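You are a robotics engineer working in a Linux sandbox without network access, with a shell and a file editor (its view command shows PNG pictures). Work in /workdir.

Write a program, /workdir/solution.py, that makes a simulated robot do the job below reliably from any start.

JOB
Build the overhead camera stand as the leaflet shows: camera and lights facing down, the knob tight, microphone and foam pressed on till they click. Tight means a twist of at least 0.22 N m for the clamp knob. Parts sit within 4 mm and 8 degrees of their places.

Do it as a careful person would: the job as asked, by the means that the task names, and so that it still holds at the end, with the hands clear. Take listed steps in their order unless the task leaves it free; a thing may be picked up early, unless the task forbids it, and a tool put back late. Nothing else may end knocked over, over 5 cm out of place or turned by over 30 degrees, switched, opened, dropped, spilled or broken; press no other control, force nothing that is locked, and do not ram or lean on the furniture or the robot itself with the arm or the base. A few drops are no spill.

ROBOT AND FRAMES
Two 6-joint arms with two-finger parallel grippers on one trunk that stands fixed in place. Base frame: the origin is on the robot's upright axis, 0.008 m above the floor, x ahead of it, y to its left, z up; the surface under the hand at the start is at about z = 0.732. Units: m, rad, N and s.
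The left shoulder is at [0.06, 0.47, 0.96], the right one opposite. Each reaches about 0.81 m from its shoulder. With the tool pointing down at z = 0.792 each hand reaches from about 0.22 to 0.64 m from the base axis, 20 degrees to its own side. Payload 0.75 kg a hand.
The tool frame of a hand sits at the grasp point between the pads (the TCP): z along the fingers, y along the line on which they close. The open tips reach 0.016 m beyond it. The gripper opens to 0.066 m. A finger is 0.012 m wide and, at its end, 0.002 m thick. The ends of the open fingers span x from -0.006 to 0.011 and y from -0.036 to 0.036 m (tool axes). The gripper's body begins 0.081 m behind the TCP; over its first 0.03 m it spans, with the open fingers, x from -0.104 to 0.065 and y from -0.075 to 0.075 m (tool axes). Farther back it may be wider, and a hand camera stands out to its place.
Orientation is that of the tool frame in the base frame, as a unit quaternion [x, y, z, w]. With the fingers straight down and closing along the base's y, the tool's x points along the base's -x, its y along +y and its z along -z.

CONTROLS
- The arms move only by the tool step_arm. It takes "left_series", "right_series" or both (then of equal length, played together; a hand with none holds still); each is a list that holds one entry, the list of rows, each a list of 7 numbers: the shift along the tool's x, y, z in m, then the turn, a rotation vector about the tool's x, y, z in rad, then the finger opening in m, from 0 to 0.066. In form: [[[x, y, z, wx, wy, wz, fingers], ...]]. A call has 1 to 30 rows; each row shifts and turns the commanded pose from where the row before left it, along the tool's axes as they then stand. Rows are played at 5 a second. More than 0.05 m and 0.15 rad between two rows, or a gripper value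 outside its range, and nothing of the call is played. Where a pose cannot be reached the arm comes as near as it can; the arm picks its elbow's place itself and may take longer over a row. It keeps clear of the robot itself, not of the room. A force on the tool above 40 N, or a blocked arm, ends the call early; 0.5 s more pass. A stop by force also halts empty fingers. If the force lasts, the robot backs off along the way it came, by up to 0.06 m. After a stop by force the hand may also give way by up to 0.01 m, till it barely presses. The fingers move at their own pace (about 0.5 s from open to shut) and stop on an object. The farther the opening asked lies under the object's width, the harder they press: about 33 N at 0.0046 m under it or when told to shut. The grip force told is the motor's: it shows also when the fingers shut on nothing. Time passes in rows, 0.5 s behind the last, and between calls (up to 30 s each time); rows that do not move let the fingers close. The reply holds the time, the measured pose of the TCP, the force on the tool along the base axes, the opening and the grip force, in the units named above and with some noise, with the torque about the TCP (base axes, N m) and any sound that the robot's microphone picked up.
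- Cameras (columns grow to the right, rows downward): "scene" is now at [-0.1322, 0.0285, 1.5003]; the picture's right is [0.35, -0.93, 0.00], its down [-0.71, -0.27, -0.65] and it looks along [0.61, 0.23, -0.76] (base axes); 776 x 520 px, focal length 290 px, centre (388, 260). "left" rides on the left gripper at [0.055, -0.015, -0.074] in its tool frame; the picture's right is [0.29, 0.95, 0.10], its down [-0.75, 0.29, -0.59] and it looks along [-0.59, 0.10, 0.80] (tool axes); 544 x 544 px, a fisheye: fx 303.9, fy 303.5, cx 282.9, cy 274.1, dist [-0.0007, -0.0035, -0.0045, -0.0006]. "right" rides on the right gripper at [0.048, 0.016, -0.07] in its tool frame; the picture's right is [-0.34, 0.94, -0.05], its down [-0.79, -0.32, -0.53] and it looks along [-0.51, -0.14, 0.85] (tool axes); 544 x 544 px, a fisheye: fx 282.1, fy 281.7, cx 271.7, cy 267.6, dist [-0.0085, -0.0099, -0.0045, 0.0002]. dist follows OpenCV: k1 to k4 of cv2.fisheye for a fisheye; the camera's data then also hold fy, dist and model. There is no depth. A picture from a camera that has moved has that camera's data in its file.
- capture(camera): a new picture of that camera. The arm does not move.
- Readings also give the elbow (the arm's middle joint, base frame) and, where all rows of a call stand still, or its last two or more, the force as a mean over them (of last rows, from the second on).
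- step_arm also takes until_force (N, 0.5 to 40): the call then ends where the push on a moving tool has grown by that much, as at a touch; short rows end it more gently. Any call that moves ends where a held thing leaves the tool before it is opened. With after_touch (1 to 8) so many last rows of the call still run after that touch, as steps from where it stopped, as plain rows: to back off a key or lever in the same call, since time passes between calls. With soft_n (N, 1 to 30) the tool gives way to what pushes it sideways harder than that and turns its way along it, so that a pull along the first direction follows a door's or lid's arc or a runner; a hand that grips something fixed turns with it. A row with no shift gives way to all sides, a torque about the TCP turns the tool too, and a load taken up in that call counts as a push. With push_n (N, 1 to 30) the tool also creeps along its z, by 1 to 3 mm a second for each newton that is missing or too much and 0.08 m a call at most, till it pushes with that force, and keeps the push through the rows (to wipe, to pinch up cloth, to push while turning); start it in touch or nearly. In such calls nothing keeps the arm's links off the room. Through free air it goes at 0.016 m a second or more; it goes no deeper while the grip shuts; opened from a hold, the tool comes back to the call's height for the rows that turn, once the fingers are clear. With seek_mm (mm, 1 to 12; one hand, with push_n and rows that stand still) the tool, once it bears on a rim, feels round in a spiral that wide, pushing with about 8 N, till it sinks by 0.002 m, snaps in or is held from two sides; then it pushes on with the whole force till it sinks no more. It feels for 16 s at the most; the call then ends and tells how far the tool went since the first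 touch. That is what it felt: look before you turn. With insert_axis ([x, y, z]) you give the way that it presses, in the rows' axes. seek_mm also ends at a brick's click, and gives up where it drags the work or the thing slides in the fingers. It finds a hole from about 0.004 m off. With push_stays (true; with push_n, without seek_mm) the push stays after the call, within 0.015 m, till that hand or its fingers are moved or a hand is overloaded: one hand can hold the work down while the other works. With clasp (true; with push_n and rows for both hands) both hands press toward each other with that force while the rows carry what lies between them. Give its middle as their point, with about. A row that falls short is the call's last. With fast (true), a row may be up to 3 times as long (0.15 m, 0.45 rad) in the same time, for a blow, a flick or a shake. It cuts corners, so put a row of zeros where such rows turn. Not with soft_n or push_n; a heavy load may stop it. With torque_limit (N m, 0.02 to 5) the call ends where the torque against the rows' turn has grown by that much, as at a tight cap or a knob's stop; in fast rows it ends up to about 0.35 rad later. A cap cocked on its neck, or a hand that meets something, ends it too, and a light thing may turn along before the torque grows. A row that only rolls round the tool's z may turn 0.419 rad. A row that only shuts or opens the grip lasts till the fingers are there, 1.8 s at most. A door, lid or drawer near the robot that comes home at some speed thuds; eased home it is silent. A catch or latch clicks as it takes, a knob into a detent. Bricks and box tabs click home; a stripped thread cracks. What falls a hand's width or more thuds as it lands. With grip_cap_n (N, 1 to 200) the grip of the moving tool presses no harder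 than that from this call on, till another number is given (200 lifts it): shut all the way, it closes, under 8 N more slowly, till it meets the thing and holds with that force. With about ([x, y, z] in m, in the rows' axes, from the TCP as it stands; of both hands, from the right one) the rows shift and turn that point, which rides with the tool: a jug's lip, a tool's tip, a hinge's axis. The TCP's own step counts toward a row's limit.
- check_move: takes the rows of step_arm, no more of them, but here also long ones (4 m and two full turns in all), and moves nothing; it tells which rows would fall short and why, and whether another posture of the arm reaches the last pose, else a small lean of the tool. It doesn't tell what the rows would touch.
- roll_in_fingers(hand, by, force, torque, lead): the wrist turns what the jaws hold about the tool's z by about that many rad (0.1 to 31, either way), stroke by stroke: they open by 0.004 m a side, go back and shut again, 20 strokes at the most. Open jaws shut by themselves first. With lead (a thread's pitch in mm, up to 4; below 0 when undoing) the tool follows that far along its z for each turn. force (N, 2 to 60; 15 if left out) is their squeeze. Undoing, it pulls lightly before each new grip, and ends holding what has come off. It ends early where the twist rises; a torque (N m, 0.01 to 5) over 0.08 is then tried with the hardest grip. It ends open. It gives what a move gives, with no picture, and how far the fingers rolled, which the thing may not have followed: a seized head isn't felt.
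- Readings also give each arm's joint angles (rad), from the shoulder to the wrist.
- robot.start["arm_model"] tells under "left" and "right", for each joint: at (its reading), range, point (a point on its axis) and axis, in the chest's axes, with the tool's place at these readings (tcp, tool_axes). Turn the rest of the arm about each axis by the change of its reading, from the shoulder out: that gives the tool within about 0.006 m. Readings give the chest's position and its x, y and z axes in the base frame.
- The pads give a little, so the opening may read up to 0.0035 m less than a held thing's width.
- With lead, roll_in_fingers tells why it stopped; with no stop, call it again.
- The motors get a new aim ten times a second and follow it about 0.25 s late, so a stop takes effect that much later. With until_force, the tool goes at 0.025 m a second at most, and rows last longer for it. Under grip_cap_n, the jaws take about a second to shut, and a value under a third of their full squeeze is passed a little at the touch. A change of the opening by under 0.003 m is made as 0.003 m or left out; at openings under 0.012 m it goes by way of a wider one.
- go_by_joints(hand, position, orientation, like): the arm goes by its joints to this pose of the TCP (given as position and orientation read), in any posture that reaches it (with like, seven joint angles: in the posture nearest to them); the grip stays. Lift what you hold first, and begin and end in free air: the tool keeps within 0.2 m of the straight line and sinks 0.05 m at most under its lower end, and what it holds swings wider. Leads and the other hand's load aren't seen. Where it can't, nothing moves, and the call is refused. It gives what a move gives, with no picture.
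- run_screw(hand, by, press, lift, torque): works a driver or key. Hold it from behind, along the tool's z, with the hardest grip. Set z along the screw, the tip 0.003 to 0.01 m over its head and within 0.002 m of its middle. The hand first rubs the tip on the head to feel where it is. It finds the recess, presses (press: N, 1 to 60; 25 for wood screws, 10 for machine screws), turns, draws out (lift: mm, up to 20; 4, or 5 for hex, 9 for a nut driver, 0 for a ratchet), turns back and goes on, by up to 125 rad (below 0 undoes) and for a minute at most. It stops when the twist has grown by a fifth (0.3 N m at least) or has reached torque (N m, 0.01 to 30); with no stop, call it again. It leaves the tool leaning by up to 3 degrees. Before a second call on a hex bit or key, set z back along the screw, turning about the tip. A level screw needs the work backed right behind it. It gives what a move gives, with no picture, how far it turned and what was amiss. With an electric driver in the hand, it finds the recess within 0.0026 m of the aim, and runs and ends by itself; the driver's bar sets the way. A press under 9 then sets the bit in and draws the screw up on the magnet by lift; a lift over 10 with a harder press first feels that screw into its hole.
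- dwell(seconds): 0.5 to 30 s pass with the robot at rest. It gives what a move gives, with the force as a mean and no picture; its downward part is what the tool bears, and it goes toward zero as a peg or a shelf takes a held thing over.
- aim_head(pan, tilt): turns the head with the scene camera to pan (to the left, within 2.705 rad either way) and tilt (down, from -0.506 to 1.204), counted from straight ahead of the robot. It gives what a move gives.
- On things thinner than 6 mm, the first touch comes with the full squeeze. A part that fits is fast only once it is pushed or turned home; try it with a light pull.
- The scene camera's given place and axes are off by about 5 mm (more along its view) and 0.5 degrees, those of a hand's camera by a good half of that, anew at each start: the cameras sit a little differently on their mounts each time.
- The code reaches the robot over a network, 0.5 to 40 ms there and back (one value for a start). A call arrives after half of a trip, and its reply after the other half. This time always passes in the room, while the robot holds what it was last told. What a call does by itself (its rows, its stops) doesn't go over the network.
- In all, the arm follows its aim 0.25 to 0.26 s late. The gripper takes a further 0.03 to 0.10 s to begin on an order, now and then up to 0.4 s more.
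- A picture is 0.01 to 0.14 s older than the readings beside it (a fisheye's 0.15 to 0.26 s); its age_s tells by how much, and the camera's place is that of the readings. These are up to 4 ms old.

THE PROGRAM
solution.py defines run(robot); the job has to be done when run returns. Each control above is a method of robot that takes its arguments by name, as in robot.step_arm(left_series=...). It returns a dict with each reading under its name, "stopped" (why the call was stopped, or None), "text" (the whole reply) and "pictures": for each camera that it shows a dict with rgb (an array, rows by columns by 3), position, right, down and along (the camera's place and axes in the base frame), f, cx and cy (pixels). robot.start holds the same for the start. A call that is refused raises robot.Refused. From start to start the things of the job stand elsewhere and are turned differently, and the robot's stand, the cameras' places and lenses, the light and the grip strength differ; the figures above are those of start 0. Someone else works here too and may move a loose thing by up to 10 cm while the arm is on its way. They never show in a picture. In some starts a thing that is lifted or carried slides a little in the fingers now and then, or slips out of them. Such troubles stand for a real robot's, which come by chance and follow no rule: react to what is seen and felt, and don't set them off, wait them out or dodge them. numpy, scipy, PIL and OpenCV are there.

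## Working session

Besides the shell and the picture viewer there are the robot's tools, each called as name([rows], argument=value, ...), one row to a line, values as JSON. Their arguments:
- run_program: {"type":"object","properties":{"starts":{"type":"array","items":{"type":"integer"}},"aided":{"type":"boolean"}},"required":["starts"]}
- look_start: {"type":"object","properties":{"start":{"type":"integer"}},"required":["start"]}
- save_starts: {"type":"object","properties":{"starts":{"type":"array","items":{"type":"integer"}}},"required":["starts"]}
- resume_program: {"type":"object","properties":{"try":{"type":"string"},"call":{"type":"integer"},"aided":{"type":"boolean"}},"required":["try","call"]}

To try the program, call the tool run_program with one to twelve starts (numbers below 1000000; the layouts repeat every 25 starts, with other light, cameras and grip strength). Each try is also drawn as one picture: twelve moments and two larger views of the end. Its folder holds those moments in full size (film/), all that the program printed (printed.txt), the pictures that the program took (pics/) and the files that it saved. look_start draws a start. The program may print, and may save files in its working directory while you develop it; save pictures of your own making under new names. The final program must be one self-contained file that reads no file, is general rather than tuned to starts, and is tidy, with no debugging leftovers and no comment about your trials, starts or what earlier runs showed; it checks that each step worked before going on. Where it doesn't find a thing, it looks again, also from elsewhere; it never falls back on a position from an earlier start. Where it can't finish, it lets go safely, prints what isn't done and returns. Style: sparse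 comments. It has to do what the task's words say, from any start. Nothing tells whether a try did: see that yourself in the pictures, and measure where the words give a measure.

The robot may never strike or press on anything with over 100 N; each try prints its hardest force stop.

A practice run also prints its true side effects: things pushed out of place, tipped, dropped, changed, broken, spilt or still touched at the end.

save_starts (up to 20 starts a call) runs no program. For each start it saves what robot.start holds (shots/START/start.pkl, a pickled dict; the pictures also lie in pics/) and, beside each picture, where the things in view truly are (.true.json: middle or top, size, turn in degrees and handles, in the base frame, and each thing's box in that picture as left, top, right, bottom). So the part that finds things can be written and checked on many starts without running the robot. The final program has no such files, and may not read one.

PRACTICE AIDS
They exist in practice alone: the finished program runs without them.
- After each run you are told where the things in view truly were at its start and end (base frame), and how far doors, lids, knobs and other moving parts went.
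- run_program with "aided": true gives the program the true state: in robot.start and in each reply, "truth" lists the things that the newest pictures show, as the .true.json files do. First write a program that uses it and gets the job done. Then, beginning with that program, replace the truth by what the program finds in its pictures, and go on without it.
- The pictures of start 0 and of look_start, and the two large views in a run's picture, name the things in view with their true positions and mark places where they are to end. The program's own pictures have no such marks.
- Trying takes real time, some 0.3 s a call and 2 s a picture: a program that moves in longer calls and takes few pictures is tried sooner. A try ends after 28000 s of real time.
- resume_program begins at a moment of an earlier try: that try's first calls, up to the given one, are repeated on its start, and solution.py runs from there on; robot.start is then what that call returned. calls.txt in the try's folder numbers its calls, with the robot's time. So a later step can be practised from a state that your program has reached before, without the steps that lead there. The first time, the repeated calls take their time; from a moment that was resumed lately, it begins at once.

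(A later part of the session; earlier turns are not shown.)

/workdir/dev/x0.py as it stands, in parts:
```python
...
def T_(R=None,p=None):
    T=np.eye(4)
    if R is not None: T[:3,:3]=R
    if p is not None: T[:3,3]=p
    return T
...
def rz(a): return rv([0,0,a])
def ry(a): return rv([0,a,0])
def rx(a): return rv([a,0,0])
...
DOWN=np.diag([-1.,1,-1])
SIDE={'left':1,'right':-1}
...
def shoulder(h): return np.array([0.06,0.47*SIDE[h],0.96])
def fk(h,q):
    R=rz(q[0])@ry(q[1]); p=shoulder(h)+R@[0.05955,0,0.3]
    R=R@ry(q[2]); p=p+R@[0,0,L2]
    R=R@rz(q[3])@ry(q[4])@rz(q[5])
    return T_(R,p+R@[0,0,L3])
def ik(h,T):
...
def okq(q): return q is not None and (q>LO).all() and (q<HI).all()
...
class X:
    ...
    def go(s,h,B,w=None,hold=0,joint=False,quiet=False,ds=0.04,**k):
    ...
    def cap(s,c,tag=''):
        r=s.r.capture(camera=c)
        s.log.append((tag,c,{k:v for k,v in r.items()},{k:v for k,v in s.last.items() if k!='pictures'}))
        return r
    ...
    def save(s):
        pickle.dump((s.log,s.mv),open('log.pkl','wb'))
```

View /workdir/tmp/a.png

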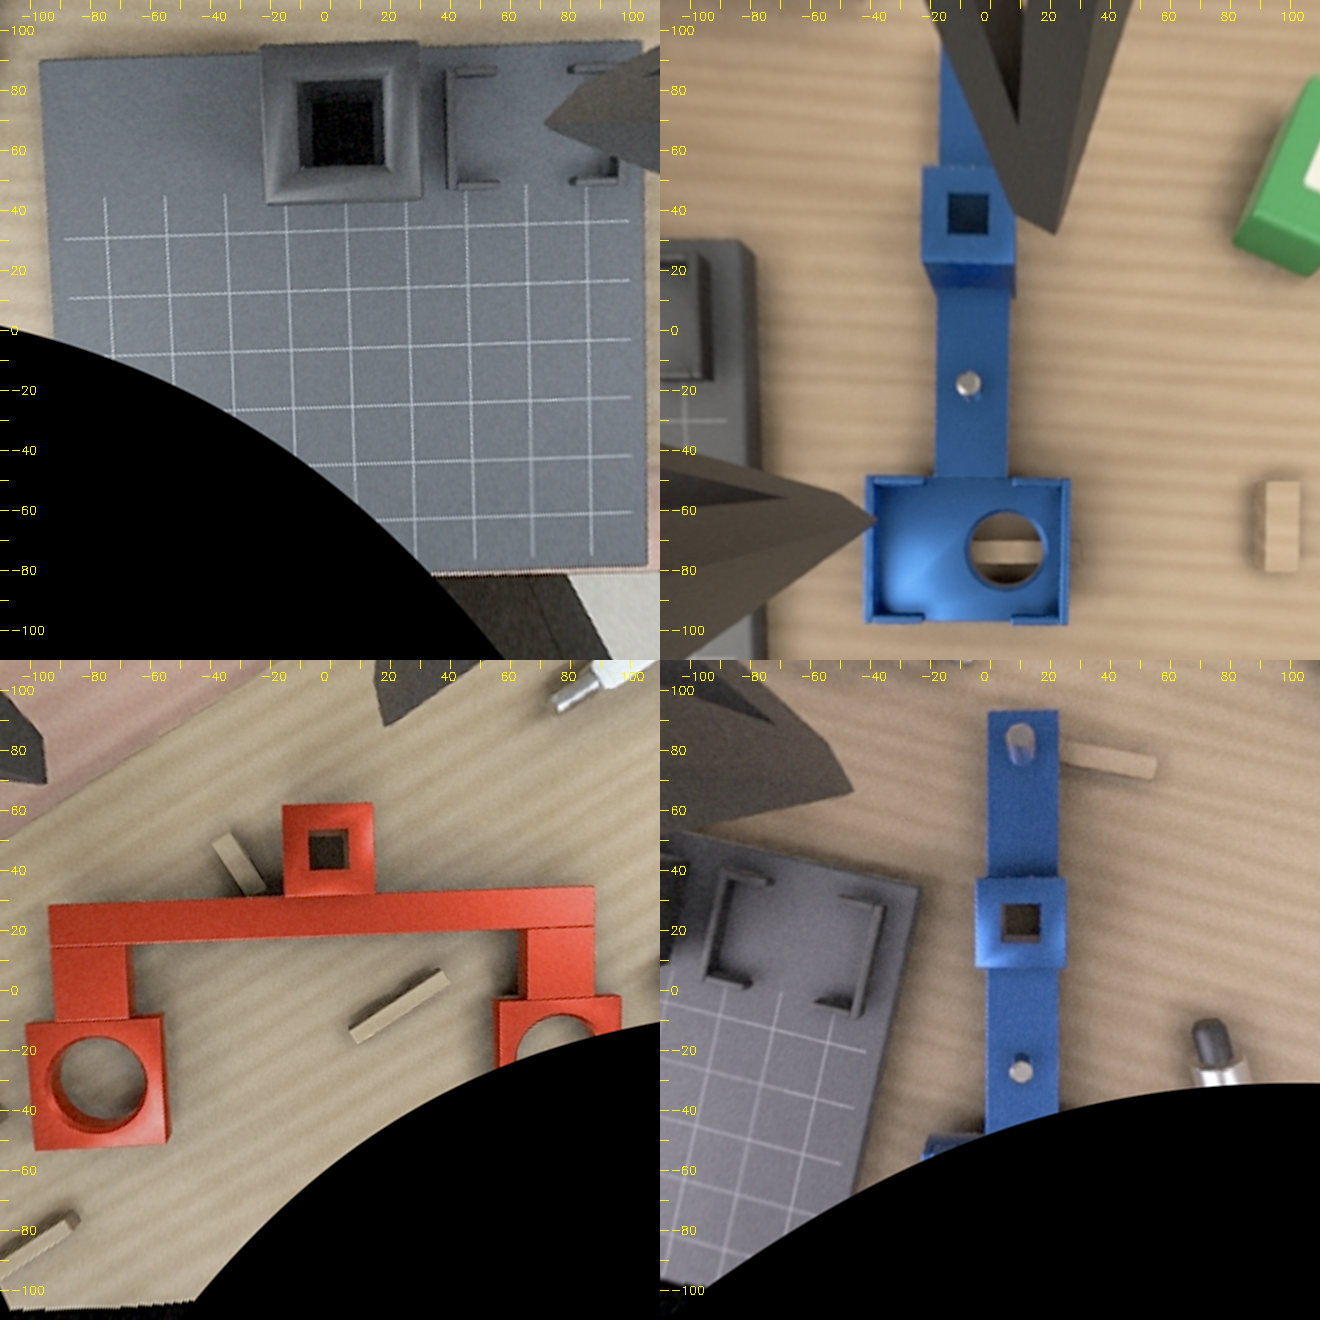

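```bash
cd /workdir; mkdir -p src; cat > src/a_geom.py <<'E'
import itertools

import cv2
import numpy as np
from scipy.spatial import ConvexHull
from scipy.spatial.transform import Rotation

MM = 0.001
X, Y, Z = np.eye(3)
norm = np.linalg.norm


# ---------------------------------------------------------------- geometry

def unit(v):
    v = np.asarray(v, float)
    return v / np.maximum(norm(v, axis=-1, keepdims=True), 1e-12)


def rot(vector):
    return cv2.Rodrigues(np.asarray(vector, float))[0]


def rotvec(R):
    return Rotation.from_matrix(R).as_rotvec()


def pose(R=None, p=None):
    T = np.eye(4)
    if R is not None:
        T[:3, :3] = R
    if p is not None:
        T[:3, 3] = p
    return T


def inv(T):
    return pose(T[:3, :3].T, -T[:3, :3].T @ T[:3, 3])


def apply(T, points):
    return np.asarray(points) @ T[:3, :3].T + T[:3, 3]


def moved(T, shift):
    return pose(T[:3, :3], T[:3, 3] + shift)


def step(d):
    """The pose of a shift and a rotation vector."""
    return pose(rot(d[3:]), d[:3])


def gap(A, B):
    """The step from A to B in the axes of A."""
    D = inv(A) @ B
    return np.r_[D[:3, 3], rotvec(D[:3, :3])]


def skew(v):
    return np.array([[0, -v[2], v[1]], [v[2], 0, -v[0]], [-v[1], v[0], 0]])


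def adjoint(T):
    A = np.zeros((6, 6))
    A[:3, :3] = A[3:, 3:] = T[:3, :3]
    A[:3, 3:] = skew(T[:3, 3]) @ T[:3, :3]
    return A


def swing(a, b):
    """The shortest rotation from direction a to direction b."""
    axis = np.cross(a, b)
    return rot(unit(axis) * np.arctan2(norm(axis), np.dot(a, b)))


def angle(a, b):
    return np.arctan2(norm(np.cross(a, b)), np.dot(a, b))


def heading(v):
    return np.arctan2(v[1], v[0])


def wrap(a, period=2 * np.pi):
    return (a + period / 2) % period - period / 2
E
cat > src/b_shape.py <<'E'


# ---------------------------------------------------------------- shapes

class Shape:
    """A part as convex solids, sampled edges and coloured spots. Built in mm, kept in m."""

    def __init__(self, scale, pitch=2.0):
        self.k, self.pitch = scale * MM, pitch
        self.edges = np.zeros((0, 14))      # point, tangent, two face normals, is a line, edge number
        self.spots = np.zeros((0, 7))       # point, normal, colour
        self.solids, self.corners, self.cones = [], [], []

    def _edge(self, points, tangents, n1, n2, line=False):
        rows = np.zeros((len(points), 14))
        rows[:, :3], rows[:, 3:6], rows[:, 6:9], rows[:, 9:12] = points * self.k, tangents, n1, n2
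        rows[:, 12:] = line, len(self.edges)
        self.edges = np.vstack([self.edges, rows])

    def segment(self, a, b, n1=Z, n2=Z, line=False):
        a, b = np.array(a, float), np.array(b, float)
        length = norm(b - a)
        n = int(np.ceil(2 * (length / self.pitch) ** 0.7))
        end = min(0.3, 1.5 / length)
        self._edge(a + np.linspace(end, 1 - end, n)[:, None] * (b - a), unit(b - a), n1, n2, line)

    def circle(self, x, y, r, z, face=1, wall=0):
        n = int(np.ceil(4 * (np.pi * r / self.pitch) ** 0.7)) + 4
        a = np.arange(n) * 2 * np.pi / n
        out = np.c_[np.cos(a), np.sin(a), 0 * a]
        self._edge([x, y, z] + r * out, np.cross(Z, out), face * Z, wall * out if wall else face * Z)

    def outline(self, x0, x1, y0, y1, z, face=1):
        ring = [(x0, y0, z), (x1, y0, z), (x1, y1, z), (x0, y1, z)]
        for a, b in zip(ring, np.roll(ring, -1, 0)):
            self.segment(a, b, face * Z, face * Z)

    def solid(self, corners):
        corners = np.array(corners, float) * self.k
        self.corners.append(corners)
        self.solids.append(np.unique(ConvexHull(corners).equations.round(7), axis=0))

    def prism(self, ring, z0, z1, foot=True):
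        ring = np.c_[ring, np.zeros(len(ring))]
        after = np.roll(ring, -1, 0)
        walls = unit(np.cross(after - ring, Z))
        for a, b, wall, before in zip(ring, after, walls, np.roll(walls, 1, 0)):
            self.segment(a + z1 * Z, b + z1 * Z, Z, wall)
            if foot:
                self.segment(a + z0 * Z, b + z0 * Z, -Z, wall)
            self.segment(a + z0 * Z, a + z1 * Z, before, wall)
        self.solid(np.vstack([ring + z0 * Z, ring + z1 * Z]))

    def box(self, x0, x1, y0, y1, z0, z1, foot=True):
        (x0, x1), (y0, y1) = sorted((x0, x1)), sorted((y0, y1))
        self.prism([(x0, y0), (x1, y0), (x1, y1), (x0, y1)], z0, z1, foot)

    def round(self, r, z0, z1, x=0, y=0, top=None, rims=(-1, 1)):
        top = top or r
        for face in rims:
            self.circle(x, y, *((top, z1) if face > 0 else (r, z0)), face, 1)
        self.cones.append(np.array([x, y, r, top, z0, z1]) * self.k)
        self.solid([(x + s * np.cos(a), y + s * np.sin(a), z)
                    for a in np.arange(12) * np.pi / 6 for s, z in ((r, z0), (top, z1))])

    def paint(self, colour, points, normals=Z):
        rows = np.zeros((len(points), 7))
        rows[:, :3], rows[:, 3:6], rows[:, 6] = np.array(points) * self.k, normals, COLOURS.index(colour)
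        self.spots = np.vstack([self.spots, rows])

    def paint_ring(self, colour, r, z, face=1, x=0, y=0, n=10):
        a = (np.arange(n) + 0.5) * 2 * np.pi / n
        out = np.c_[np.cos(a), np.sin(a), 0 * a]
        self.paint(colour, [x, y, z] + r * out, face * Z if face else out)

    def finish(self):
        """Drops the edges that lie inside the part or on a joint between its solids."""
        e, keep = self.edges, np.ones(len(self.edges), bool)
        n1, n2 = e[:, 6:9], e[:, 9:12]
        for probe in (0.6 * n1 - 0.2 * n2, 0.6 * n2 - 0.2 * n1):
            keep &= depth_in(self.solids, e[:, :3] + probe * MM) < 0
        self.edges = e[keep]
        self.points = np.vstack(self.corners)
        self.middle = (self.points.min(0) + self.points.max(0)) / 2
        self.radius = norm(self.points - self.middle, axis=1).max()
        return self

    def seen_from(self, eye):
        """The edge samples that show from a point given in the part's frame."""
        e = self.edges
        ray = unit(eye - e[:, :3])
        f1, f2 = (ray * e[:, 6:9]).sum(1), (ray * e[:, 9:12]).sum(1)
        rows = [e[np.maximum(f1, f2) > 0.12]]
        for i, (x, y, r0, r1, z0, z1) in enumerate(self.cones):
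            d = norm(eye[:2] - [x, y])
            r = r0 + (r1 - r0) * (eye[2] - z0) / (z1 - z0)
            if d < 1.15 * abs(r) or d < 0.3 * abs(eye[2] - z0):
                continue
            u = np.linspace(0.15, 0.85, max(2, int((z1 - z0) / self.k / self.pitch)))[:, None]
            for side in (-1, 1):
                out = rot(Z * (heading(eye - [x, y, 0]) + side * np.arccos(r / d)))[:, 0]
                a, b = [x, y, z0] + r0 * out, [x, y, z1] + r1 * out
                rest = np.r_[unit(b - a), out, out, 0, -2 * i - 1 - (side > 0)]
                rows.append(np.c_[a + u * (b - a), np.tile(rest, (len(u), 1))])
        e = np.vstack(rows)
        return e[~hidden(self.solids, eye, e[:, :3], -0.25 * MM)]


def stack(solids):
    return np.vstack(solids), np.cumsum([0] + [len(s) for s in solids[:-1]])


def placed(solids, T):
    back = inv(T)
    return [s @ back for s in solids]


def depth_in(solids, points):
    """How deep each point lies in the nearest solid; negative outside."""
    planes, starts = stack(solids)
    return -np.maximum.reduceat(points @ planes[:, :3].T + planes[:, 3], starts, 1).min(1)


def hidden(solids, eye, points, margin):
    if not solids or not len(points):
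        return np.zeros(len(points), bool)
    planes, starts = stack(solids)
    slope = ((points - eye) @ planes[:, :3].T).astype(np.float32) + 1e-12
    t = (margin - planes[:, :3] @ eye - planes[:, 3]).astype(np.float32) / slope
    enter = np.maximum.reduceat(np.where(slope < 0, t, 0), starts, 1)
    leave = np.minimum.reduceat(np.where(slope > 0, t, 1), starts, 1)
    return (np.maximum(enter, 0) < np.minimum(leave, 1)).any(1)
E
cat > dev/v0.py <<'E'
import os
os.environ['OPENBLAS_NUM_THREADS']='1'
import pickle,time,sys
exec(open('/workdir/src/a_geom.py').read());exec(open('/workdir/src/b_shape.py').read())
np.set_printoptions(suppress=True,linewidth=200,precision=3)
class View:
    def __init__(s,p):
        s.p=p;s.rgb=p['rgb'];s.f=np.array([p['f'],p.get('fy',p['f'])]);s.c=np.array([p['cx'],p['cy']]);s.dist=p.get('dist')
        s.T=pose(Rotation.from_matrix(np.stack([p['right'],p['down'],p['along']],1)).as_matrix(),p['position'])
        s.im=cv2.GaussianBlur(s.rgb.astype('f'),(0,0),0.7)
        dark=(s.rgb.max(2)==0).astype('u1')
        s.valid=cv2.dilate(cv2.morphologyEx(dark,cv2.MORPH_OPEN,np.ones((9,9))),np.ones((13,13)))==0
        s.block=[]
    def project(s,P):
        if s.dist is None: return P[...,:2]/np.maximum(P[...,2:],1e-3)*s.f+s.c
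        r=np.hypot(P[...,0],P[...,1]);t=np.arctan2(r,P[...,2]);k=s.dist;t2=t*t
        return P[...,:2]*(t*(1+t2*(k[0]+t2*(k[1]+t2*(k[2]+t2*k[3]))))/np.maximum(r,1e-9))[...,None]*s.f+s.c
    def inside(s,uv):
        h,w=s.valid.shape;u=uv[...,0].astype(int);v=uv[...,1].astype(int)
        return (u>3)&(v>3)&(u<w-4)&(v<h-4)&s.valid[v.clip(0,h-1),u.clip(0,w-1)]
    def sample(s,uv):
        uv=uv.astype('f');return cv2.remap(s.im,uv[...,0],uv[...,1],cv2.INTER_CUBIC,borderMode=cv2.BORDER_REPLICATE)
    def visible(s,shape,M):
        e=shape.seen_from(inv(M)[:3,3]);P=apply(M,e[:,:3])
        ok=s.inside(s.project(P))&(P[:,2]>0.01)&~hidden(s.block,np.zeros(3),P,0.002)
        return e[ok]
    def search(s,shape,M,R):
        e=s.visible(shape,M)
        if len(e)<6: return None
        uv=s.project(apply(M,e[:,:3]));t=unit(s.project(apply(M,e[:,:3]+1e-4*e[:,3:6]))-uv);n=t[:,::-1]*[1,-1]
        o=np.arange(-R-3,R+4)
        g=uv[:,None]+o[:,None]*n[:,None]
        pr=sum(s.sample(g+k*t[:,None]) for k in(-1.5,0,1.5))/3
        d=norm(pr[:,3:-1]-pr[:,1:-3],axis=2);b=pr.mean(2)
        rd=np.maximum(2*b[:,2:-2]-b[:,:-4]-b[:,4:],0)*1.3
        d=np.where(e[:,12:13]>0,rd,d)
        a,m,c=d[:,:-2],d[:,1:-1],d[:,2:]
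        pk=(m>a)&(m>=c)
        off=o[3:-3]+np.clip((a-c)/(2*(a-2*m+c)-1e-6),-.5,.5)
        rel=m/(5+0.06*b[:,3:-3])
        w=pk*rel**2/(1+rel**2)*(m/(m.max(1,keepdims=True)+1e-6))**0.5
        i=np.argsort(-w,1)[:,:3]
        return e,uv,n,np.take_along_axis(off,i,1),np.take_along_axis(w,i,1)
def jac(v,M,P,n):
    Q=apply(M,P);uv=v.project(Q)
    g=np.stack([((v.project(Q+1e-5*M[:3,k])-uv)*n).sum(1) for k in range(3)],1)/1e-5
    return uv,np.c_[g,np.cross(P,g)]
def fit(v,shape,M,sig=(0.01,)*3+(0.05,)*3,ranges=(10,6,3,2),M0=None):
    M0=M.copy() if M0 is None else M0;A=adjoint(pose(p=-shape.middle));L=A.T@np.diag(1/np.array(sig)**2)@A
    for R in ranges:
        r=v.search(shape,M,R)
        if r is None: return M,0,None
        e,uv0,n,off,w0=r
        for sg in (R*.6,R*.45,R*.3,R*.3):
            uv,J=jac(v,M,e[:,:3],n)
            res=off-((uv-uv0)*n).sum(1)[:,None]
            w=w0*np.exp(-.5*(res/sg)**2);k=w.argmax(1)[:,None]
            w=np.take_along_axis(w,k,1)[:,0];res=np.take_along_axis(res,k,1)[:,0]
            W=w/(sg*1.5)**2
            H=J.T@(J*W[:,None])
            M=M@step(np.linalg.solve(H+L,J.T@(W*res)+L@gap(M,M0)))
    tgt=uv0+n*np.take_along_axis(off,k,1)
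    return M,w.mean(),dict(e=e,uv=tgt,n=n,w=w,H=H,res=res)
def slide(v,shape,M,R=30):
    "image-plane shift search"
    e=v.visible(shape,M)
    if len(e)<6: return M,0
    e=e[::max(1,len(e)//150)]
    uv=v.project(apply(M,e[:,:3]));t=unit(v.project(apply(M,e[:,:3]+1e-4*e[:,3:6]))-uv);n=t[:,::-1]*[1,-1]
    if not hasattr(v,'tens'):
        im=cv2.GaussianBlur(v.im,(0,0),0.6);b=im.mean(2,keepdims=True)
        gx=cv2.Sobel(im,-1,1,0)/4/(6+.08*b);gy=cv2.Sobel(im,-1,0,1)/4/(6+.08*b)
        xx,yy,xy=(gx*gx).sum(2),(gy*gy).sum(2),(gx*gy).sum(2)
        v.tens=cv2.GaussianBlur(np.dstack([xx-yy,2*xy])/(1+xx+yy)[...,None],(0,0),1.2)
    o=np.stack(np.meshgrid(*[np.arange(-R,R+1,2)]*2),-1).reshape(-1,2)
    g=(uv[None]+o[:,None]).astype('f')
    a=cv2.remap(v.tens,g[...,0],g[...,1],cv2.INTER_NEAREST)
    sc=(a*np.c_[n[:,0]**2-n[:,1]**2,2*n[:,0]*n[:,1]]).sum(2).mean(1)
    d=o[sc.argmax()];c=apply(M,e[:,:3].mean(0));u0=v.project(c)
    J=np.stack([(v.project(c+1e-5*k)-u0)/1e-5 for k in np.eye(3)],1)
    return moved(M,np.linalg.pinv(J)@d),sc.max()
def draw(v,items,crop=True,size=380):
    k=3;im=cv2.resize(v.rgb[...,::-1],None,fx=k,fy=k,interpolation=cv2.INTER_CUBIC);im=(255*(im/255.)**.7).astype('u1');al=[]
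    for sh,M in items:
        uv=(v.project(apply(M,v.visible(sh,M)[:,:3]))+.5)*k-.5;al.append(uv)
    al=np.vstack(al) if al else np.zeros((0,2))
    if crop and len(al): c=(al.min(0)+al.max(0))/2;r=(al.max(0)-al.min(0)).max()/2+30
    else: c=np.array(im.shape[1::-1])/2;r=c.max()
    z=size/2/r
    im=cv2.warpAffine(im,np.array([[z,0,size/2-z*c[0]],[0,z,size/2-z*c[1]]]),(size,size))
    for u in (al-c)*z+size/2: cv2.circle(im,(int(u[0]*16),int(u[1]*16)),10,(0,255,0),-1,cv2.LINE_AA,4)
    return im
def grid(ims,c):
    ims=list(ims)
    while len(ims)%c: ims.append(ims[0]*0)
    return np.vstack([np.hstack(ims[i:i+c]) for i in range(0,len(ims),c)])
E
cat > dev/models.py <<'E'
from v0 import *
PAR={
'stand base':dict(y1=25,so=18,hi=10.7,top=68,g0=-35,bx=63,by=0,bw=29,bh=20,bt=3,bz=13,pw=100,pl=180,pz=8),
'post':dict(w=10,l=153,n=6,l2=208,r=4,l3=222.7),
'lamp yoke':dict(h=14,hz=22,hi=6.5,bx=92,by=-28,bz=10,ax=68,az=8,ry=-75,rw=22,rz=8,rr=16),
'boom':dict(h=14,hz=22,hi=6.5,bw=12,bz=8,e=72,py=60,pr=4,pz=32,my=-46,mr=3.3,mz=18,cw=33,ch=22,cz=8,wz=13,wt=3,lx=13,lr=12.5),
'spacer block':dict(hi=6.5,z=14),
'washer':dict(hi=4.4,z=3),
'counterweight':dict(hi=4.5,z=18),
'clamp knob':dict(hi=4.3,z=8),
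'puck light':dict(z=10,lr=15,b=5,top=28,rt=19,zt=26),
'spare battery':dict(h=16,z=18,lx=9,ly=4),
'camera':dict(h=20,z0=8,x0=-25,x1=15,y=16,bx=22,by=10,br=3),
'microphone':dict(l=26,r=5.5,l2=38,l3=36),
'foam windshield':dict(z=20,rt=9,top=25),
}
def make(name,s,**kw):
    class P: pass
    p=P();p.__dict__.update(PAR[name]);p.__dict__.update(kw)
    m=Shape(s,{'stand base':3,'lamp yoke':3,'boom':2.5,'post':2.5}.get(name,1.5))
    if name=='stand base':
        m.box(-p.pw,p.pw,p.y1-p.pl,p.y1,8-p.pz,8);m.box(-p.so,p.so,-p.so,p.so,8,p.top);m.outline(-p.hi,p.hi,-p.hi,p.hi,p.top)
        for x in range(-80,81,20): m.segment((x,-148,8),(x,-24,8),line=True)
        for y in range(6): m.segment((-92,p.g0-20*y,8),(92,p.g0-20*y,8),line=True)
        for k in(-1,1):
            m.box(p.bx+k*p.bw,p.bx+k*(p.bw-p.bt),p.by-p.bh,p.by+p.bh,8,p.bz,False)
            for j in(-1,1): m.box(p.bx+k*(p.bw-p.bt),p.bx+k*13,p.by+j*p.bh,p.by+j*(p.bh-p.bt),8,p.bz,False)
    if name=='post':
        m.box(-10,10,-10,10,0,p.l);m.box(-p.n,p.n,-p.n,p.n,p.l,p.l2,False);m.round(p.r,p.l2,p.l3,rims=(1,))
    if name=='lamp yoke':
        m.box(-p.h,p.h,-p.h,p.h,0,p.hz);m.outline(-p.hi,p.hi,-p.hi,p.hi,p.hz);m.box(-p.bx,p.bx,p.by,-p.h,0,p.bz)
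        for k in(-1,1):
            m.box(k*p.ax,k*p.bx,p.ry+p.rw,p.by,0,p.az);m.box(k*80-p.rw,k*80+p.rw,p.ry-p.rw,p.ry+p.rw,0,p.rz);m.circle(k*80,p.ry,p.rr,p.rz)
    if name=='boom':
        m.box(-p.h,p.h,-p.h,p.h,0,p.hz);m.outline(-p.hi,p.hi,-p.hi,p.hi,p.hz);m.box(-p.bw,p.bw,p.h,p.e,0,p.bz);m.box(-p.bw,p.bw,-100+p.ch,-p.h,0,p.bz)
        m.round(p.pr,p.bz,p.pz,0,p.py,rims=(1,));m.round(p.mr,p.bz,p.mz,0,p.my,rims=(1,))
        m.box(-p.cw,p.cw,-100-p.ch,-100+p.ch,0,p.cz);m.circle(p.lx,-100,p.lr,p.cz)
        for k in(-1,1):
            m.box(k*p.cw,k*(p.cw-p.wt),-100-p.ch,-100+p.ch,p.cz,p.wz,False)
            for j in(-1,1): m.box(k*(p.cw-p.wt),k*15,-100+j*p.ch,-100+j*(p.ch-p.wt),p.cz,p.wz,False)
    if name=='spacer block': m.box(-14,14,-14,14,14-p.z,14);m.outline(-p.hi,p.hi,-p.hi,p.hi,14)
    if name=='washer': m.round(12,3-p.z,3);m.circle(0,0,p.hi,3)
    if name=='counterweight': m.round(19,18-p.z,18);m.circle(0,0,p.hi,18)
    if name=='clamp knob':
        m.prism([17*rot(Z*a*np.pi/3)[:2,0] for a in range(6)],p.z,20);m.circle(0,0,p.hi,20);m.round(9,0,p.z,rims=(-1,))
    if name=='puck light':
        m.round(20,p.z,p.zt,rims=(-1,));m.round(20,p.zt,p.top,top=p.rt,rims=(1,));m.round(p.lr,0,p.z,rims=(-1,));m.circle(0,0,p.b,28)
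    if name=='spare battery': m.box(-25,25,-p.h,p.h,18-p.z,18);m.outline(-p.lx,p.lx,-p.ly,p.ly,18)
    if name=='camera':
        m.box(-28.5,28.5,-p.h,p.h,p.z0,30.5);m.outline(p.x0,p.x1,-p.y,p.y,31);m.circle(p.bx,p.by,p.br,31);m.round(11,0,p.z0,13,0,rims=(-1,))
    if name=='microphone': m.round(9,0,p.l);m.round(p.r,p.l,p.l3,rims=(-1,));m.round(p.r,p.l3,p.l2,top=4,rims=(1,));m.circle(0,0,3.6,0,-1)
    if name=='foam windshield': m.round(12,0,p.z);m.round(12,p.z,p.top,top=p.rt,rims=(1,))
    return m.finish()
E
cat > dev/fit0.py <<'E'
from models import *
import json
out=[]
for st,s in((0,.976),(8,.990),(13,.991)):
    L,_=pickle.load(open(f'/workdir/runs/006_start{st}/log.pkl','rb'))
    tr=json.load(open(f'/workdir/shots/{st}/pics/000_scene.true.json'))['things']
    sh={n:make(n,s) for n in PAR}
    for i,l in enumerate(L):
        v=View(l[2]['pictures'][l[1]])
        for t in tr:
            n=t['name']
            if n not in PAR: continue
            c=apply(inv(v.T),t['centre']);m=sh[n];big=m.radius>.05
            if l[1]=='scene' and not big or l[1]!='scene' and (norm(c)>(.45 if n=='stand base' else .3 if big else .2) or not v.inside(v.project(c)) or c[2]<0): continue
            R=rot(Z*np.radians(t['yaw']));Rs=[R];tl=np.radians(t['tilt'])
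            if n=='post': Rs=[rot(Z*a)@rot(X*k*np.pi/2) for a in np.arange(-.5,.51,.07) for k in(-1,1)]
            elif t['tilt']>45: Rs=[rot(Z*a)@rot(X*tl) for a in np.arange(0,6.28,.25)]
            elif n=='camera': Rs=[R@rot(-Y*tl)]
            elif n=='clamp knob': Rs=[R,R@rot(Z*.52)]
            elif t['tilt']>10: Rs=[rot(Z*a)@rot(X*tl) for a in np.arange(0,6.28,.8)]
            cand=[slide(v,m,inv(v.T)@pose(R,t['centre']-R@m.middle),int(np.clip(4/norm(c),10,30))) for R in Rs]
            cand.sort(key=lambda a:-a[1])
            M,sc,d=max((fit(v,m,M,ranges=rg) for M,_ in cand[:3] for rg in((12,8,5,3,2),(5,3,2))),key=lambda a:a[1])
            if d: out.append(dict(st=st,s=s,i=i,name=n,M=M,sc=sc,p=v.p,cam=l[1],read=l[3],t=t,n=len(d['w'])))
pickle.dump(out,open('/workdir/tmp/fit0.pkl','wb'))
for n in PAR: print(n,[round(float(o['sc']),2) for o in out if o['name']==n])
ims=[]
for n in PAR:
    for o in sorted([o for o in out if o['name']==n and o['cam']!='scene'],key=lambda o:-o['sc'])[:2 if len(ims)<14 else 1]:
        ims.append(draw(View(o['p']),[(make(n,o['s']),o['M'])],size=340))
cv2.imwrite('/workdir/tmp/a.png',grid(ims,5))
E
cd dev; time python3 fit0.py
```

```text
stand base [0.64, 0.63, 0.52, 0.42, 0.42, 0.69, 0.57, 0.13, 0.2, 0.27, 0.57, 0.69, 0.28, 0.31, 0.24, 0.5, 0.58, 0.51, 0.19, 0.1, 0.24, 0.16, 0.18, 0.69, 0.47, 0.44, 0.3, 0.49, 0.46]
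post [0.67, 0.71, 0.74, 0.34, 0.58, 0.75, 0.66, 0.7, 0.58, 0.32, 0.25, 0.63, 0.64, 0.36, 0.67, 0.76, 0.69, 0.71, 0.47, 0.72, 0.67, 0.44, 0.38, 0.59, 0.63]
lamp yoke [0.63, 0.24, 0.3, 0.33, 0.38, 0.4, 0.47, 0.62, 0.55, 0.55, 0.57, 0.4, 0.32, 0.58, 0.36, 0.32, 0.67, 0.67, 0.61, 0.49, 0.57, 0.49, 0.51, 0.53, 0.56, 0.62, 0.39, 0.42, 0.2, 0.25, 0.33]
boom [0.58, 0.34, 0.43, 0.31, 0.25, 0.34, 0.39, 0.44, 0.46, 0.5, 0.24, 0.64, 0.58, 0.56, 0.5, 0.43, 0.46, 0.42, 0.45, 0.39, 0.61, 0.63, 0.52, 0.17, 0.28, 0.46, 0.61, 0.48, 0.45, 0.6, 0.5, 0.69, 0.6, 0.57]
spacer block [0.64, 0.76, 0.8, 0.68, 0.64, 0.82, 0.79]
washer [0.77, 0.86, 0.76, 0.82, 0.82, 0.78, 0.81, 0.87, 0.76, 0.8, 0.83, 0.91, 0.81, 0.71, 0.67, 0.74, 0.8]
counterweight [0.79, 0.92, 0.79, 0.7, 0.85, 0.86, 0.85, 0.94, 0.82, 0.79, 0.89, 0.9, 0.84]
clamp knob [0.89, 0.81, 0.92, 0.9, 0.33, 0.87, 0.78, 0.86, 0.71, 0.91, 0.89, 0.82]
puck light [0.69, 0.91, 0.67, 0.64, 0.89, 0.76, 0.71, 0.62, 0.19, 0.8, 0.57, 0.92, 0.59, 0.66, 0.61, 0.67, 0.62, 0.52, 0.36, 0.89, 0.81, 0.67, 0.65, 0.61]
spare battery [0.58, 0.64, 0.67, 0.64, 0.66, 0.6, 0.62, 0.66]
camera [0.51, 0.65, 0.43, 0.47, 0.6, 0.66, 0.77, 0.66, 0.67, 0.7, 0.7, 0.65, 0.68]
microphone [0.49, 0.61, 0.68, 0.67, 0.7, 0.63, 0.61, 0.6, 0.63, 0.74, 0.62]
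foam windshield [0.6, 0.67, 0.66, 0.89, 0.64, 0.81, 0.64]
real	0m14.819s
user	0m14.097s
sys	0m0.803s
```

View /workdir/tmp/a.png

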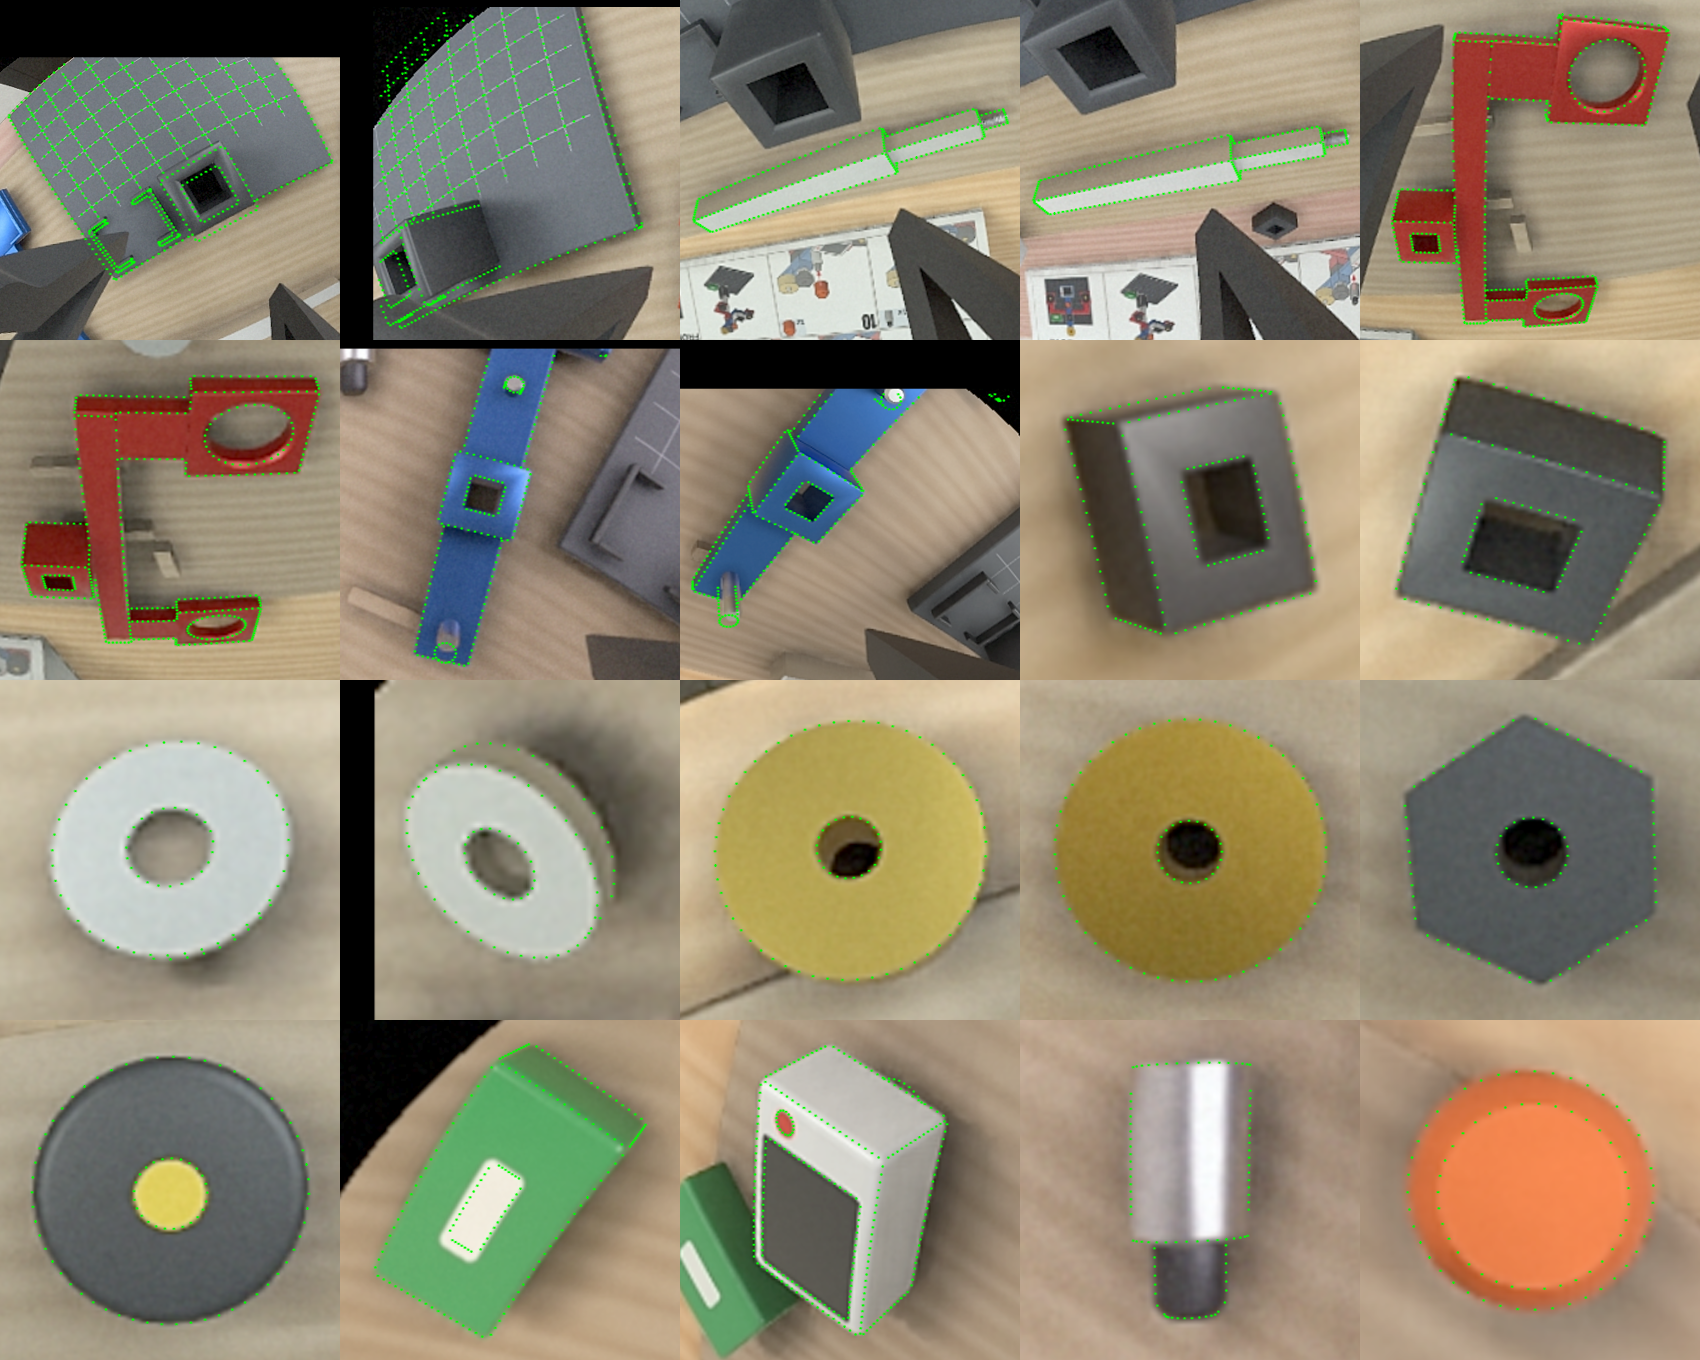

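```bash
cd /workdir; cat > dev/e1.py <<'E'
def run(robot):
    x=X(robot); t0=time.time(); rng=np.random.default_rng(1)
    b=[t for t in robot.start['truth'] if t['name']=='stand base'][0]; c=np.array(b['centre'])
    for h in SIDE: x.go(h,fk(h,np.array([0.1*SIDE[h],-0.2,1.7,0,1.5,0])),joint=True,quiet=True)
    robot.aim_head(pan=0,tilt=0.9); x.cap('scene')
    for h in SIDE:
        home=x.cmd[h].copy()
        x.go(h,T_(rz(-SIDE[h]*0.9)@ry(0.2)@DOWN,[0.45,c[1]+0.3*SIDE[h],0.86]),joint=True,quiet=True)
        for w in (0.066,0.04,0.02,0.0):
            x.go(h,x.cmd[h],w=w,hold=3,quiet=True); x.cap(h,'fing')
        x.w[h]=0.066
        n=0
        while n<30:
            a=np.arctan2(*(c-shoulder(h))[1::-1])
            p=c+[rng.uniform(-.15,.12),SIDE[h]*rng.uniform(-.05,.25),rng.uniform(.08,.28)]
            R=rz(a)@ry(-rng.uniform(-.15,.7))@rx(rng.uniform(-.3,.3))@DOWN@rz(rng.uniform(-2.8,2.8)*(1 if n>14 else .3))
            T=T_(R,p);q=ik(h,T)
            if not okq(q) or q[4]<.45 or q[2]<.55: continue
            v=inv(T@x.cam[h])@np.r_[c-[0,0,.03],1]
            if np.arctan2(np.hypot(v[0],v[1]+.25*v[2]),v[2])>.55: continue
            qa=ik(h,x.cmd[h])
            if min(fk(h,qa+(q-qa)*u)[2,3] for u in np.linspace(0,1,9))<c[2]+.07: continue
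            n+=1
            x.go(h,T,joint=True,hold=2,quiet=True); x.cap(h,'kin')
        T0=T_(rz(a)@ry(-.3)@DOWN,c+[-.03,SIDE[h]*.05,.1]); q0=ik(h,T0)
        x.go(h,T0,joint=True,hold=2,quiet=True); x.cap(h,'back')
        for j in range(6):
            for sg in(1,-1):
                for d in (.06,0):
                    q=q0.copy(); q[j]+=sg*d*(1 if j<3 else 2)
                    x.go(h,fk(h,q),joint=True,hold=1,quiet=True)
                x.cap(h,('back',j,sg))
        for ax in(0,2):
            for d in list(range(0,20,2))+list(range(20,-10,-2)):
                T=T0.copy(); T[ax,3]+=d/1000
                x.go(h,T,quiet=True)
        x.go(h,home,joint=True,quiet=True)
    x.save(); print(t0,time.time()-t0,len(x.log))
E
cat dev/x0.py dev/e1.py > solution.py
```

```text
(no output)
```

run_program(starts=[4,11,13], aided=true)

```text
start 4: the program ran to its end; ended at 330 s after 320 calls; force stops 0; side effects: none; picture: runs/007_start4/film.png
truly, at the start (base frame, m): stand base middle [0.429, 0.036, 0.78], turned -91.0 degrees; post middle [0.574, 0.014, 0.757], turned -47.0 degrees; lamp yoke middle [0.635, 0.35, 0.762], turned 15.0 degrees; spacer block middle [0.545, 0.238, 0.754], turned -108.0 degrees; boom middle [0.471, -0.128, 0.767], turned -83.0 degrees; washer middle [0.451, 0.268, 0.755], turned 97.0 degrees; counterweight middle [0.453, 0.446, 0.752], turned -79.0 degrees; camera middle [0.382, -0.323, 0.761], turned -19.0 degrees; puck light middle [0.318, 0.287, 0.757], turned 48.0 degrees; puck light middle [0.382, 0.249, 0.761], turned -155.0 degrees; spare battery middle [0.486, -0.309, 0.756], turned -5.0 degrees; clamp knob middle [0.516, 0.178, 0.757], turned 24.0 degrees; microphone middle [0.489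, -0.187, 0.756], turned 133.0 degrees; foam windshield middle [0.621, -0.186, 0.759], turned -92.0 degrees; camera stand board middle [0.483, 0.035, 0.748], turned -91.0 degrees
truly, at the end (base frame, m): stand base middle [0.429, 0.036, 0.78], turned -91.0 degrees; post middle [0.574, 0.014, 0.757], turned -47.0 degrees; lamp yoke middle [0.635, 0.35, 0.762], turned 15.0 degrees; spacer block middle [0.545, 0.238, 0.754], turned -108.0 degrees; boom middle [0.471, -0.128, 0.767], turned -83.0 degrees; washer middle [0.451, 0.268, 0.755], turned 97.0 degrees; counterweight middle [0.453, 0.446, 0.752], turned -79.0 degrees; camera middle [0.382, -0.323, 0.761], turned -19.0 degrees; puck light middle [0.318, 0.287, 0.757], turned 48.0 degrees; puck light middle [0.382, 0.249, 0.761], turned -155.0 degrees; spare battery middle [0.486, -0.309, 0.756], turned -5.0 degrees; clamp knob middle [0.516, 0.178, 0.757], turned 24.0 degrees; microphone middle [0.489, -0.187, 0.756], turned 133.0 degrees; foam windshield middle [0.621, -0.186, 0.759], turned -92.0 degrees; painting t-shirt middle [0.553, -0.723, 0.765], its own corners (two of the hem, then the upper outer ends) [[0.571, -0.731, 0.74], [0.538, -0.672, 0.741], [0.517, -0.635, 0.745], [0.618, -0.797, 0.74]], the middle of its top edge [0.555, -0.608, 0.741], 24% lying open
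1799055209.8862565 348.6343057155609 95

start 11: the program ran to its end; ended at 346 s after 321 calls; force stops 0; side effects: none; picture: runs/007_start11/film.png
truly, at the start (base frame, m): stand base middle [0.403, -0.009, 0.785], turned -97.0 degrees; post middle [0.542, -0.04, 0.762], turned -67.0 degrees; lamp yoke middle [0.56, 0.24, 0.77], turned -94.0 degrees; spacer block middle [0.444, -0.149, 0.759], turned 159.0 degrees; boom middle [0.37, -0.388, 0.768], turned -89.0 degrees; washer middle [0.439, 0.216, 0.76], turned 61.0 degrees; counterweight middle [0.374, 0.169, 0.761], turned -130.0 degrees; camera middle [0.566, -0.228, 0.766], turned -35.0 degrees; puck light middle [0.649, 0.248, 0.762], turned 64.0 degrees; puck light middle [0.446, 0.311, 0.766], turned 141.0 degrees; spare battery middle [0.59, -0.319, 0.761], turned -26.0 degrees; clamp knob middle [0.297, 0.14, 0.757], turned -86.0 degrees; microphone middle [0.404, -0.151, 0.761], turned 83.0 degrees; foam windshield middle [0.265, -0.135, 0.756], turned -93.0 degrees; camera stand board middle [0.46, -0.022, 0.752], turned -94.0 degrees
truly, at the end (base frame, m): stand base middle [0.403, -0.009, 0.785], turned -97.0 degrees; post middle [0.542, -0.04, 0.762], turned -67.0 degrees; lamp yoke middle [0.56, 0.24, 0.77], turned -94.0 degrees; spacer block middle [0.444, -0.149, 0.759], turned 159.0 degrees; boom middle [0.37, -0.388, 0.768], turned -89.0 degrees; washer middle [0.439, 0.216, 0.76], turned 61.0 degrees; counterweight middle [0.374, 0.169, 0.761], turned -130.0 degrees; camera middle [0.566, -0.228, 0.766], turned -35.0 degrees; puck light middle [0.649, 0.248, 0.762], turned 64.0 degrees; puck light middle [0.446, 0.311, 0.766], turned 141.0 degrees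; spare battery middle [0.59, -0.319, 0.761], turned -26.0 degrees; clamp knob middle [0.297, 0.14, 0.757], turned -86.0 degrees; microphone middle [0.404, -0.151, 0.761], turned 83.0 degrees; foam windshield middle [0.265, -0.135, 0.756], turned -93.0 degrees; painting t-shirt middle [0.5, -0.782, 0.77], its own corners (two of the hem, then the upper outer ends) [[0.517, -0.791, 0.745], [0.487, -0.731, 0.745], [0.467, -0.693, 0.749], [0.561, -0.859, 0.745]], the middle of its top edge [0.506, -0.668, 0.745], 24% lying open
1799055208.023041 383.92555499076843 95

start 13: the program ran to its end; ended at 355 s after 322 calls; force stops 0; side effects: none; picture: runs/007_start13/film.png
truly, at the start (base frame, m): stand base middle [0.373, -0.02, 0.773], turned -97.0 degrees; post middle [0.553, -0.032, 0.75], turned 41.0 degrees; lamp yoke middle [0.652, 0.304, 0.752], turned 97.0 degrees; spacer block middle [0.37, 0.237, 0.747], turned 161.0 degrees; boom middle [0.416, -0.168, 0.762], turned -84.0 degrees; washer middle [0.448, 0.228, 0.748], turned -113.0 degrees; counterweight middle [0.307, 0.13, 0.746], turned -102.0 degrees; camera middle [0.445, -0.318, 0.754], turned -160.0 degrees; puck light middle [0.415, 0.432, 0.751], turned -33.0 degrees; puck light middle [0.586, 0.144, 0.754], turned -93.0 degrees; spare battery middle [0.544, -0.279, 0.749], turned -134.0 degrees; clamp knob middle [0.5, 0.022, 0.75], turned -28.0 degrees; microphone middle [0.396, -0.237, 0.749], turned 21.0 degrees; foam windshield middle [0.324, -0.353, 0.752], turned 132.0 degrees; camera stand board middle [0.46, -0.004, 0.74], turned -96.0 degrees
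truly, at the end (base frame, m): stand base middle [0.373, -0.02, 0.773], turned -97.0 degrees; post middle [0.553, -0.032, 0.75], turned 41.0 degrees; lamp yoke middle [0.652, 0.304, 0.752], turned 97.0 degrees; spacer block middle [0.37, 0.237, 0.747], turned 161.0 degrees; boom middle [0.416, -0.168, 0.762], turned -84.0 degrees; washer middle [0.448, 0.228, 0.748], turned -113.0 degrees; counterweight middle [0.307, 0.13, 0.746], turned -102.0 degrees; camera middle [0.445, -0.318, 0.754], turned -160.0 degrees; puck light middle [0.415, 0.432, 0.751], turned -33.0 degrees; puck light middle [0.586, 0.144, 0.754], turned -93.0 degrees; spare battery middle [0.544, -0.279, 0.749], turned -134.0 degrees; clamp knob middle [0.5, 0.022, 0.75], turned -28.0 degrees; microphone middle [0.396, -0.237, 0.749], turned 21.0 degrees; foam windshield middle [0.324, -0.353, 0.752], turned 132.0 degrees; painting t-shirt middle [0.448, -0.775, 0.758], its own corners (two of the hem, then the upper outer ends) [[0.465, -0.785, 0.733], [0.438, -0.723, 0.733], [0.421, -0.684, 0.737], [0.506, -0.855, 0.733]], the middle of its top edge [0.461, -0.661, 0.733], 24% lying open
1799055207.2592916 384.60175943374634 95
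```

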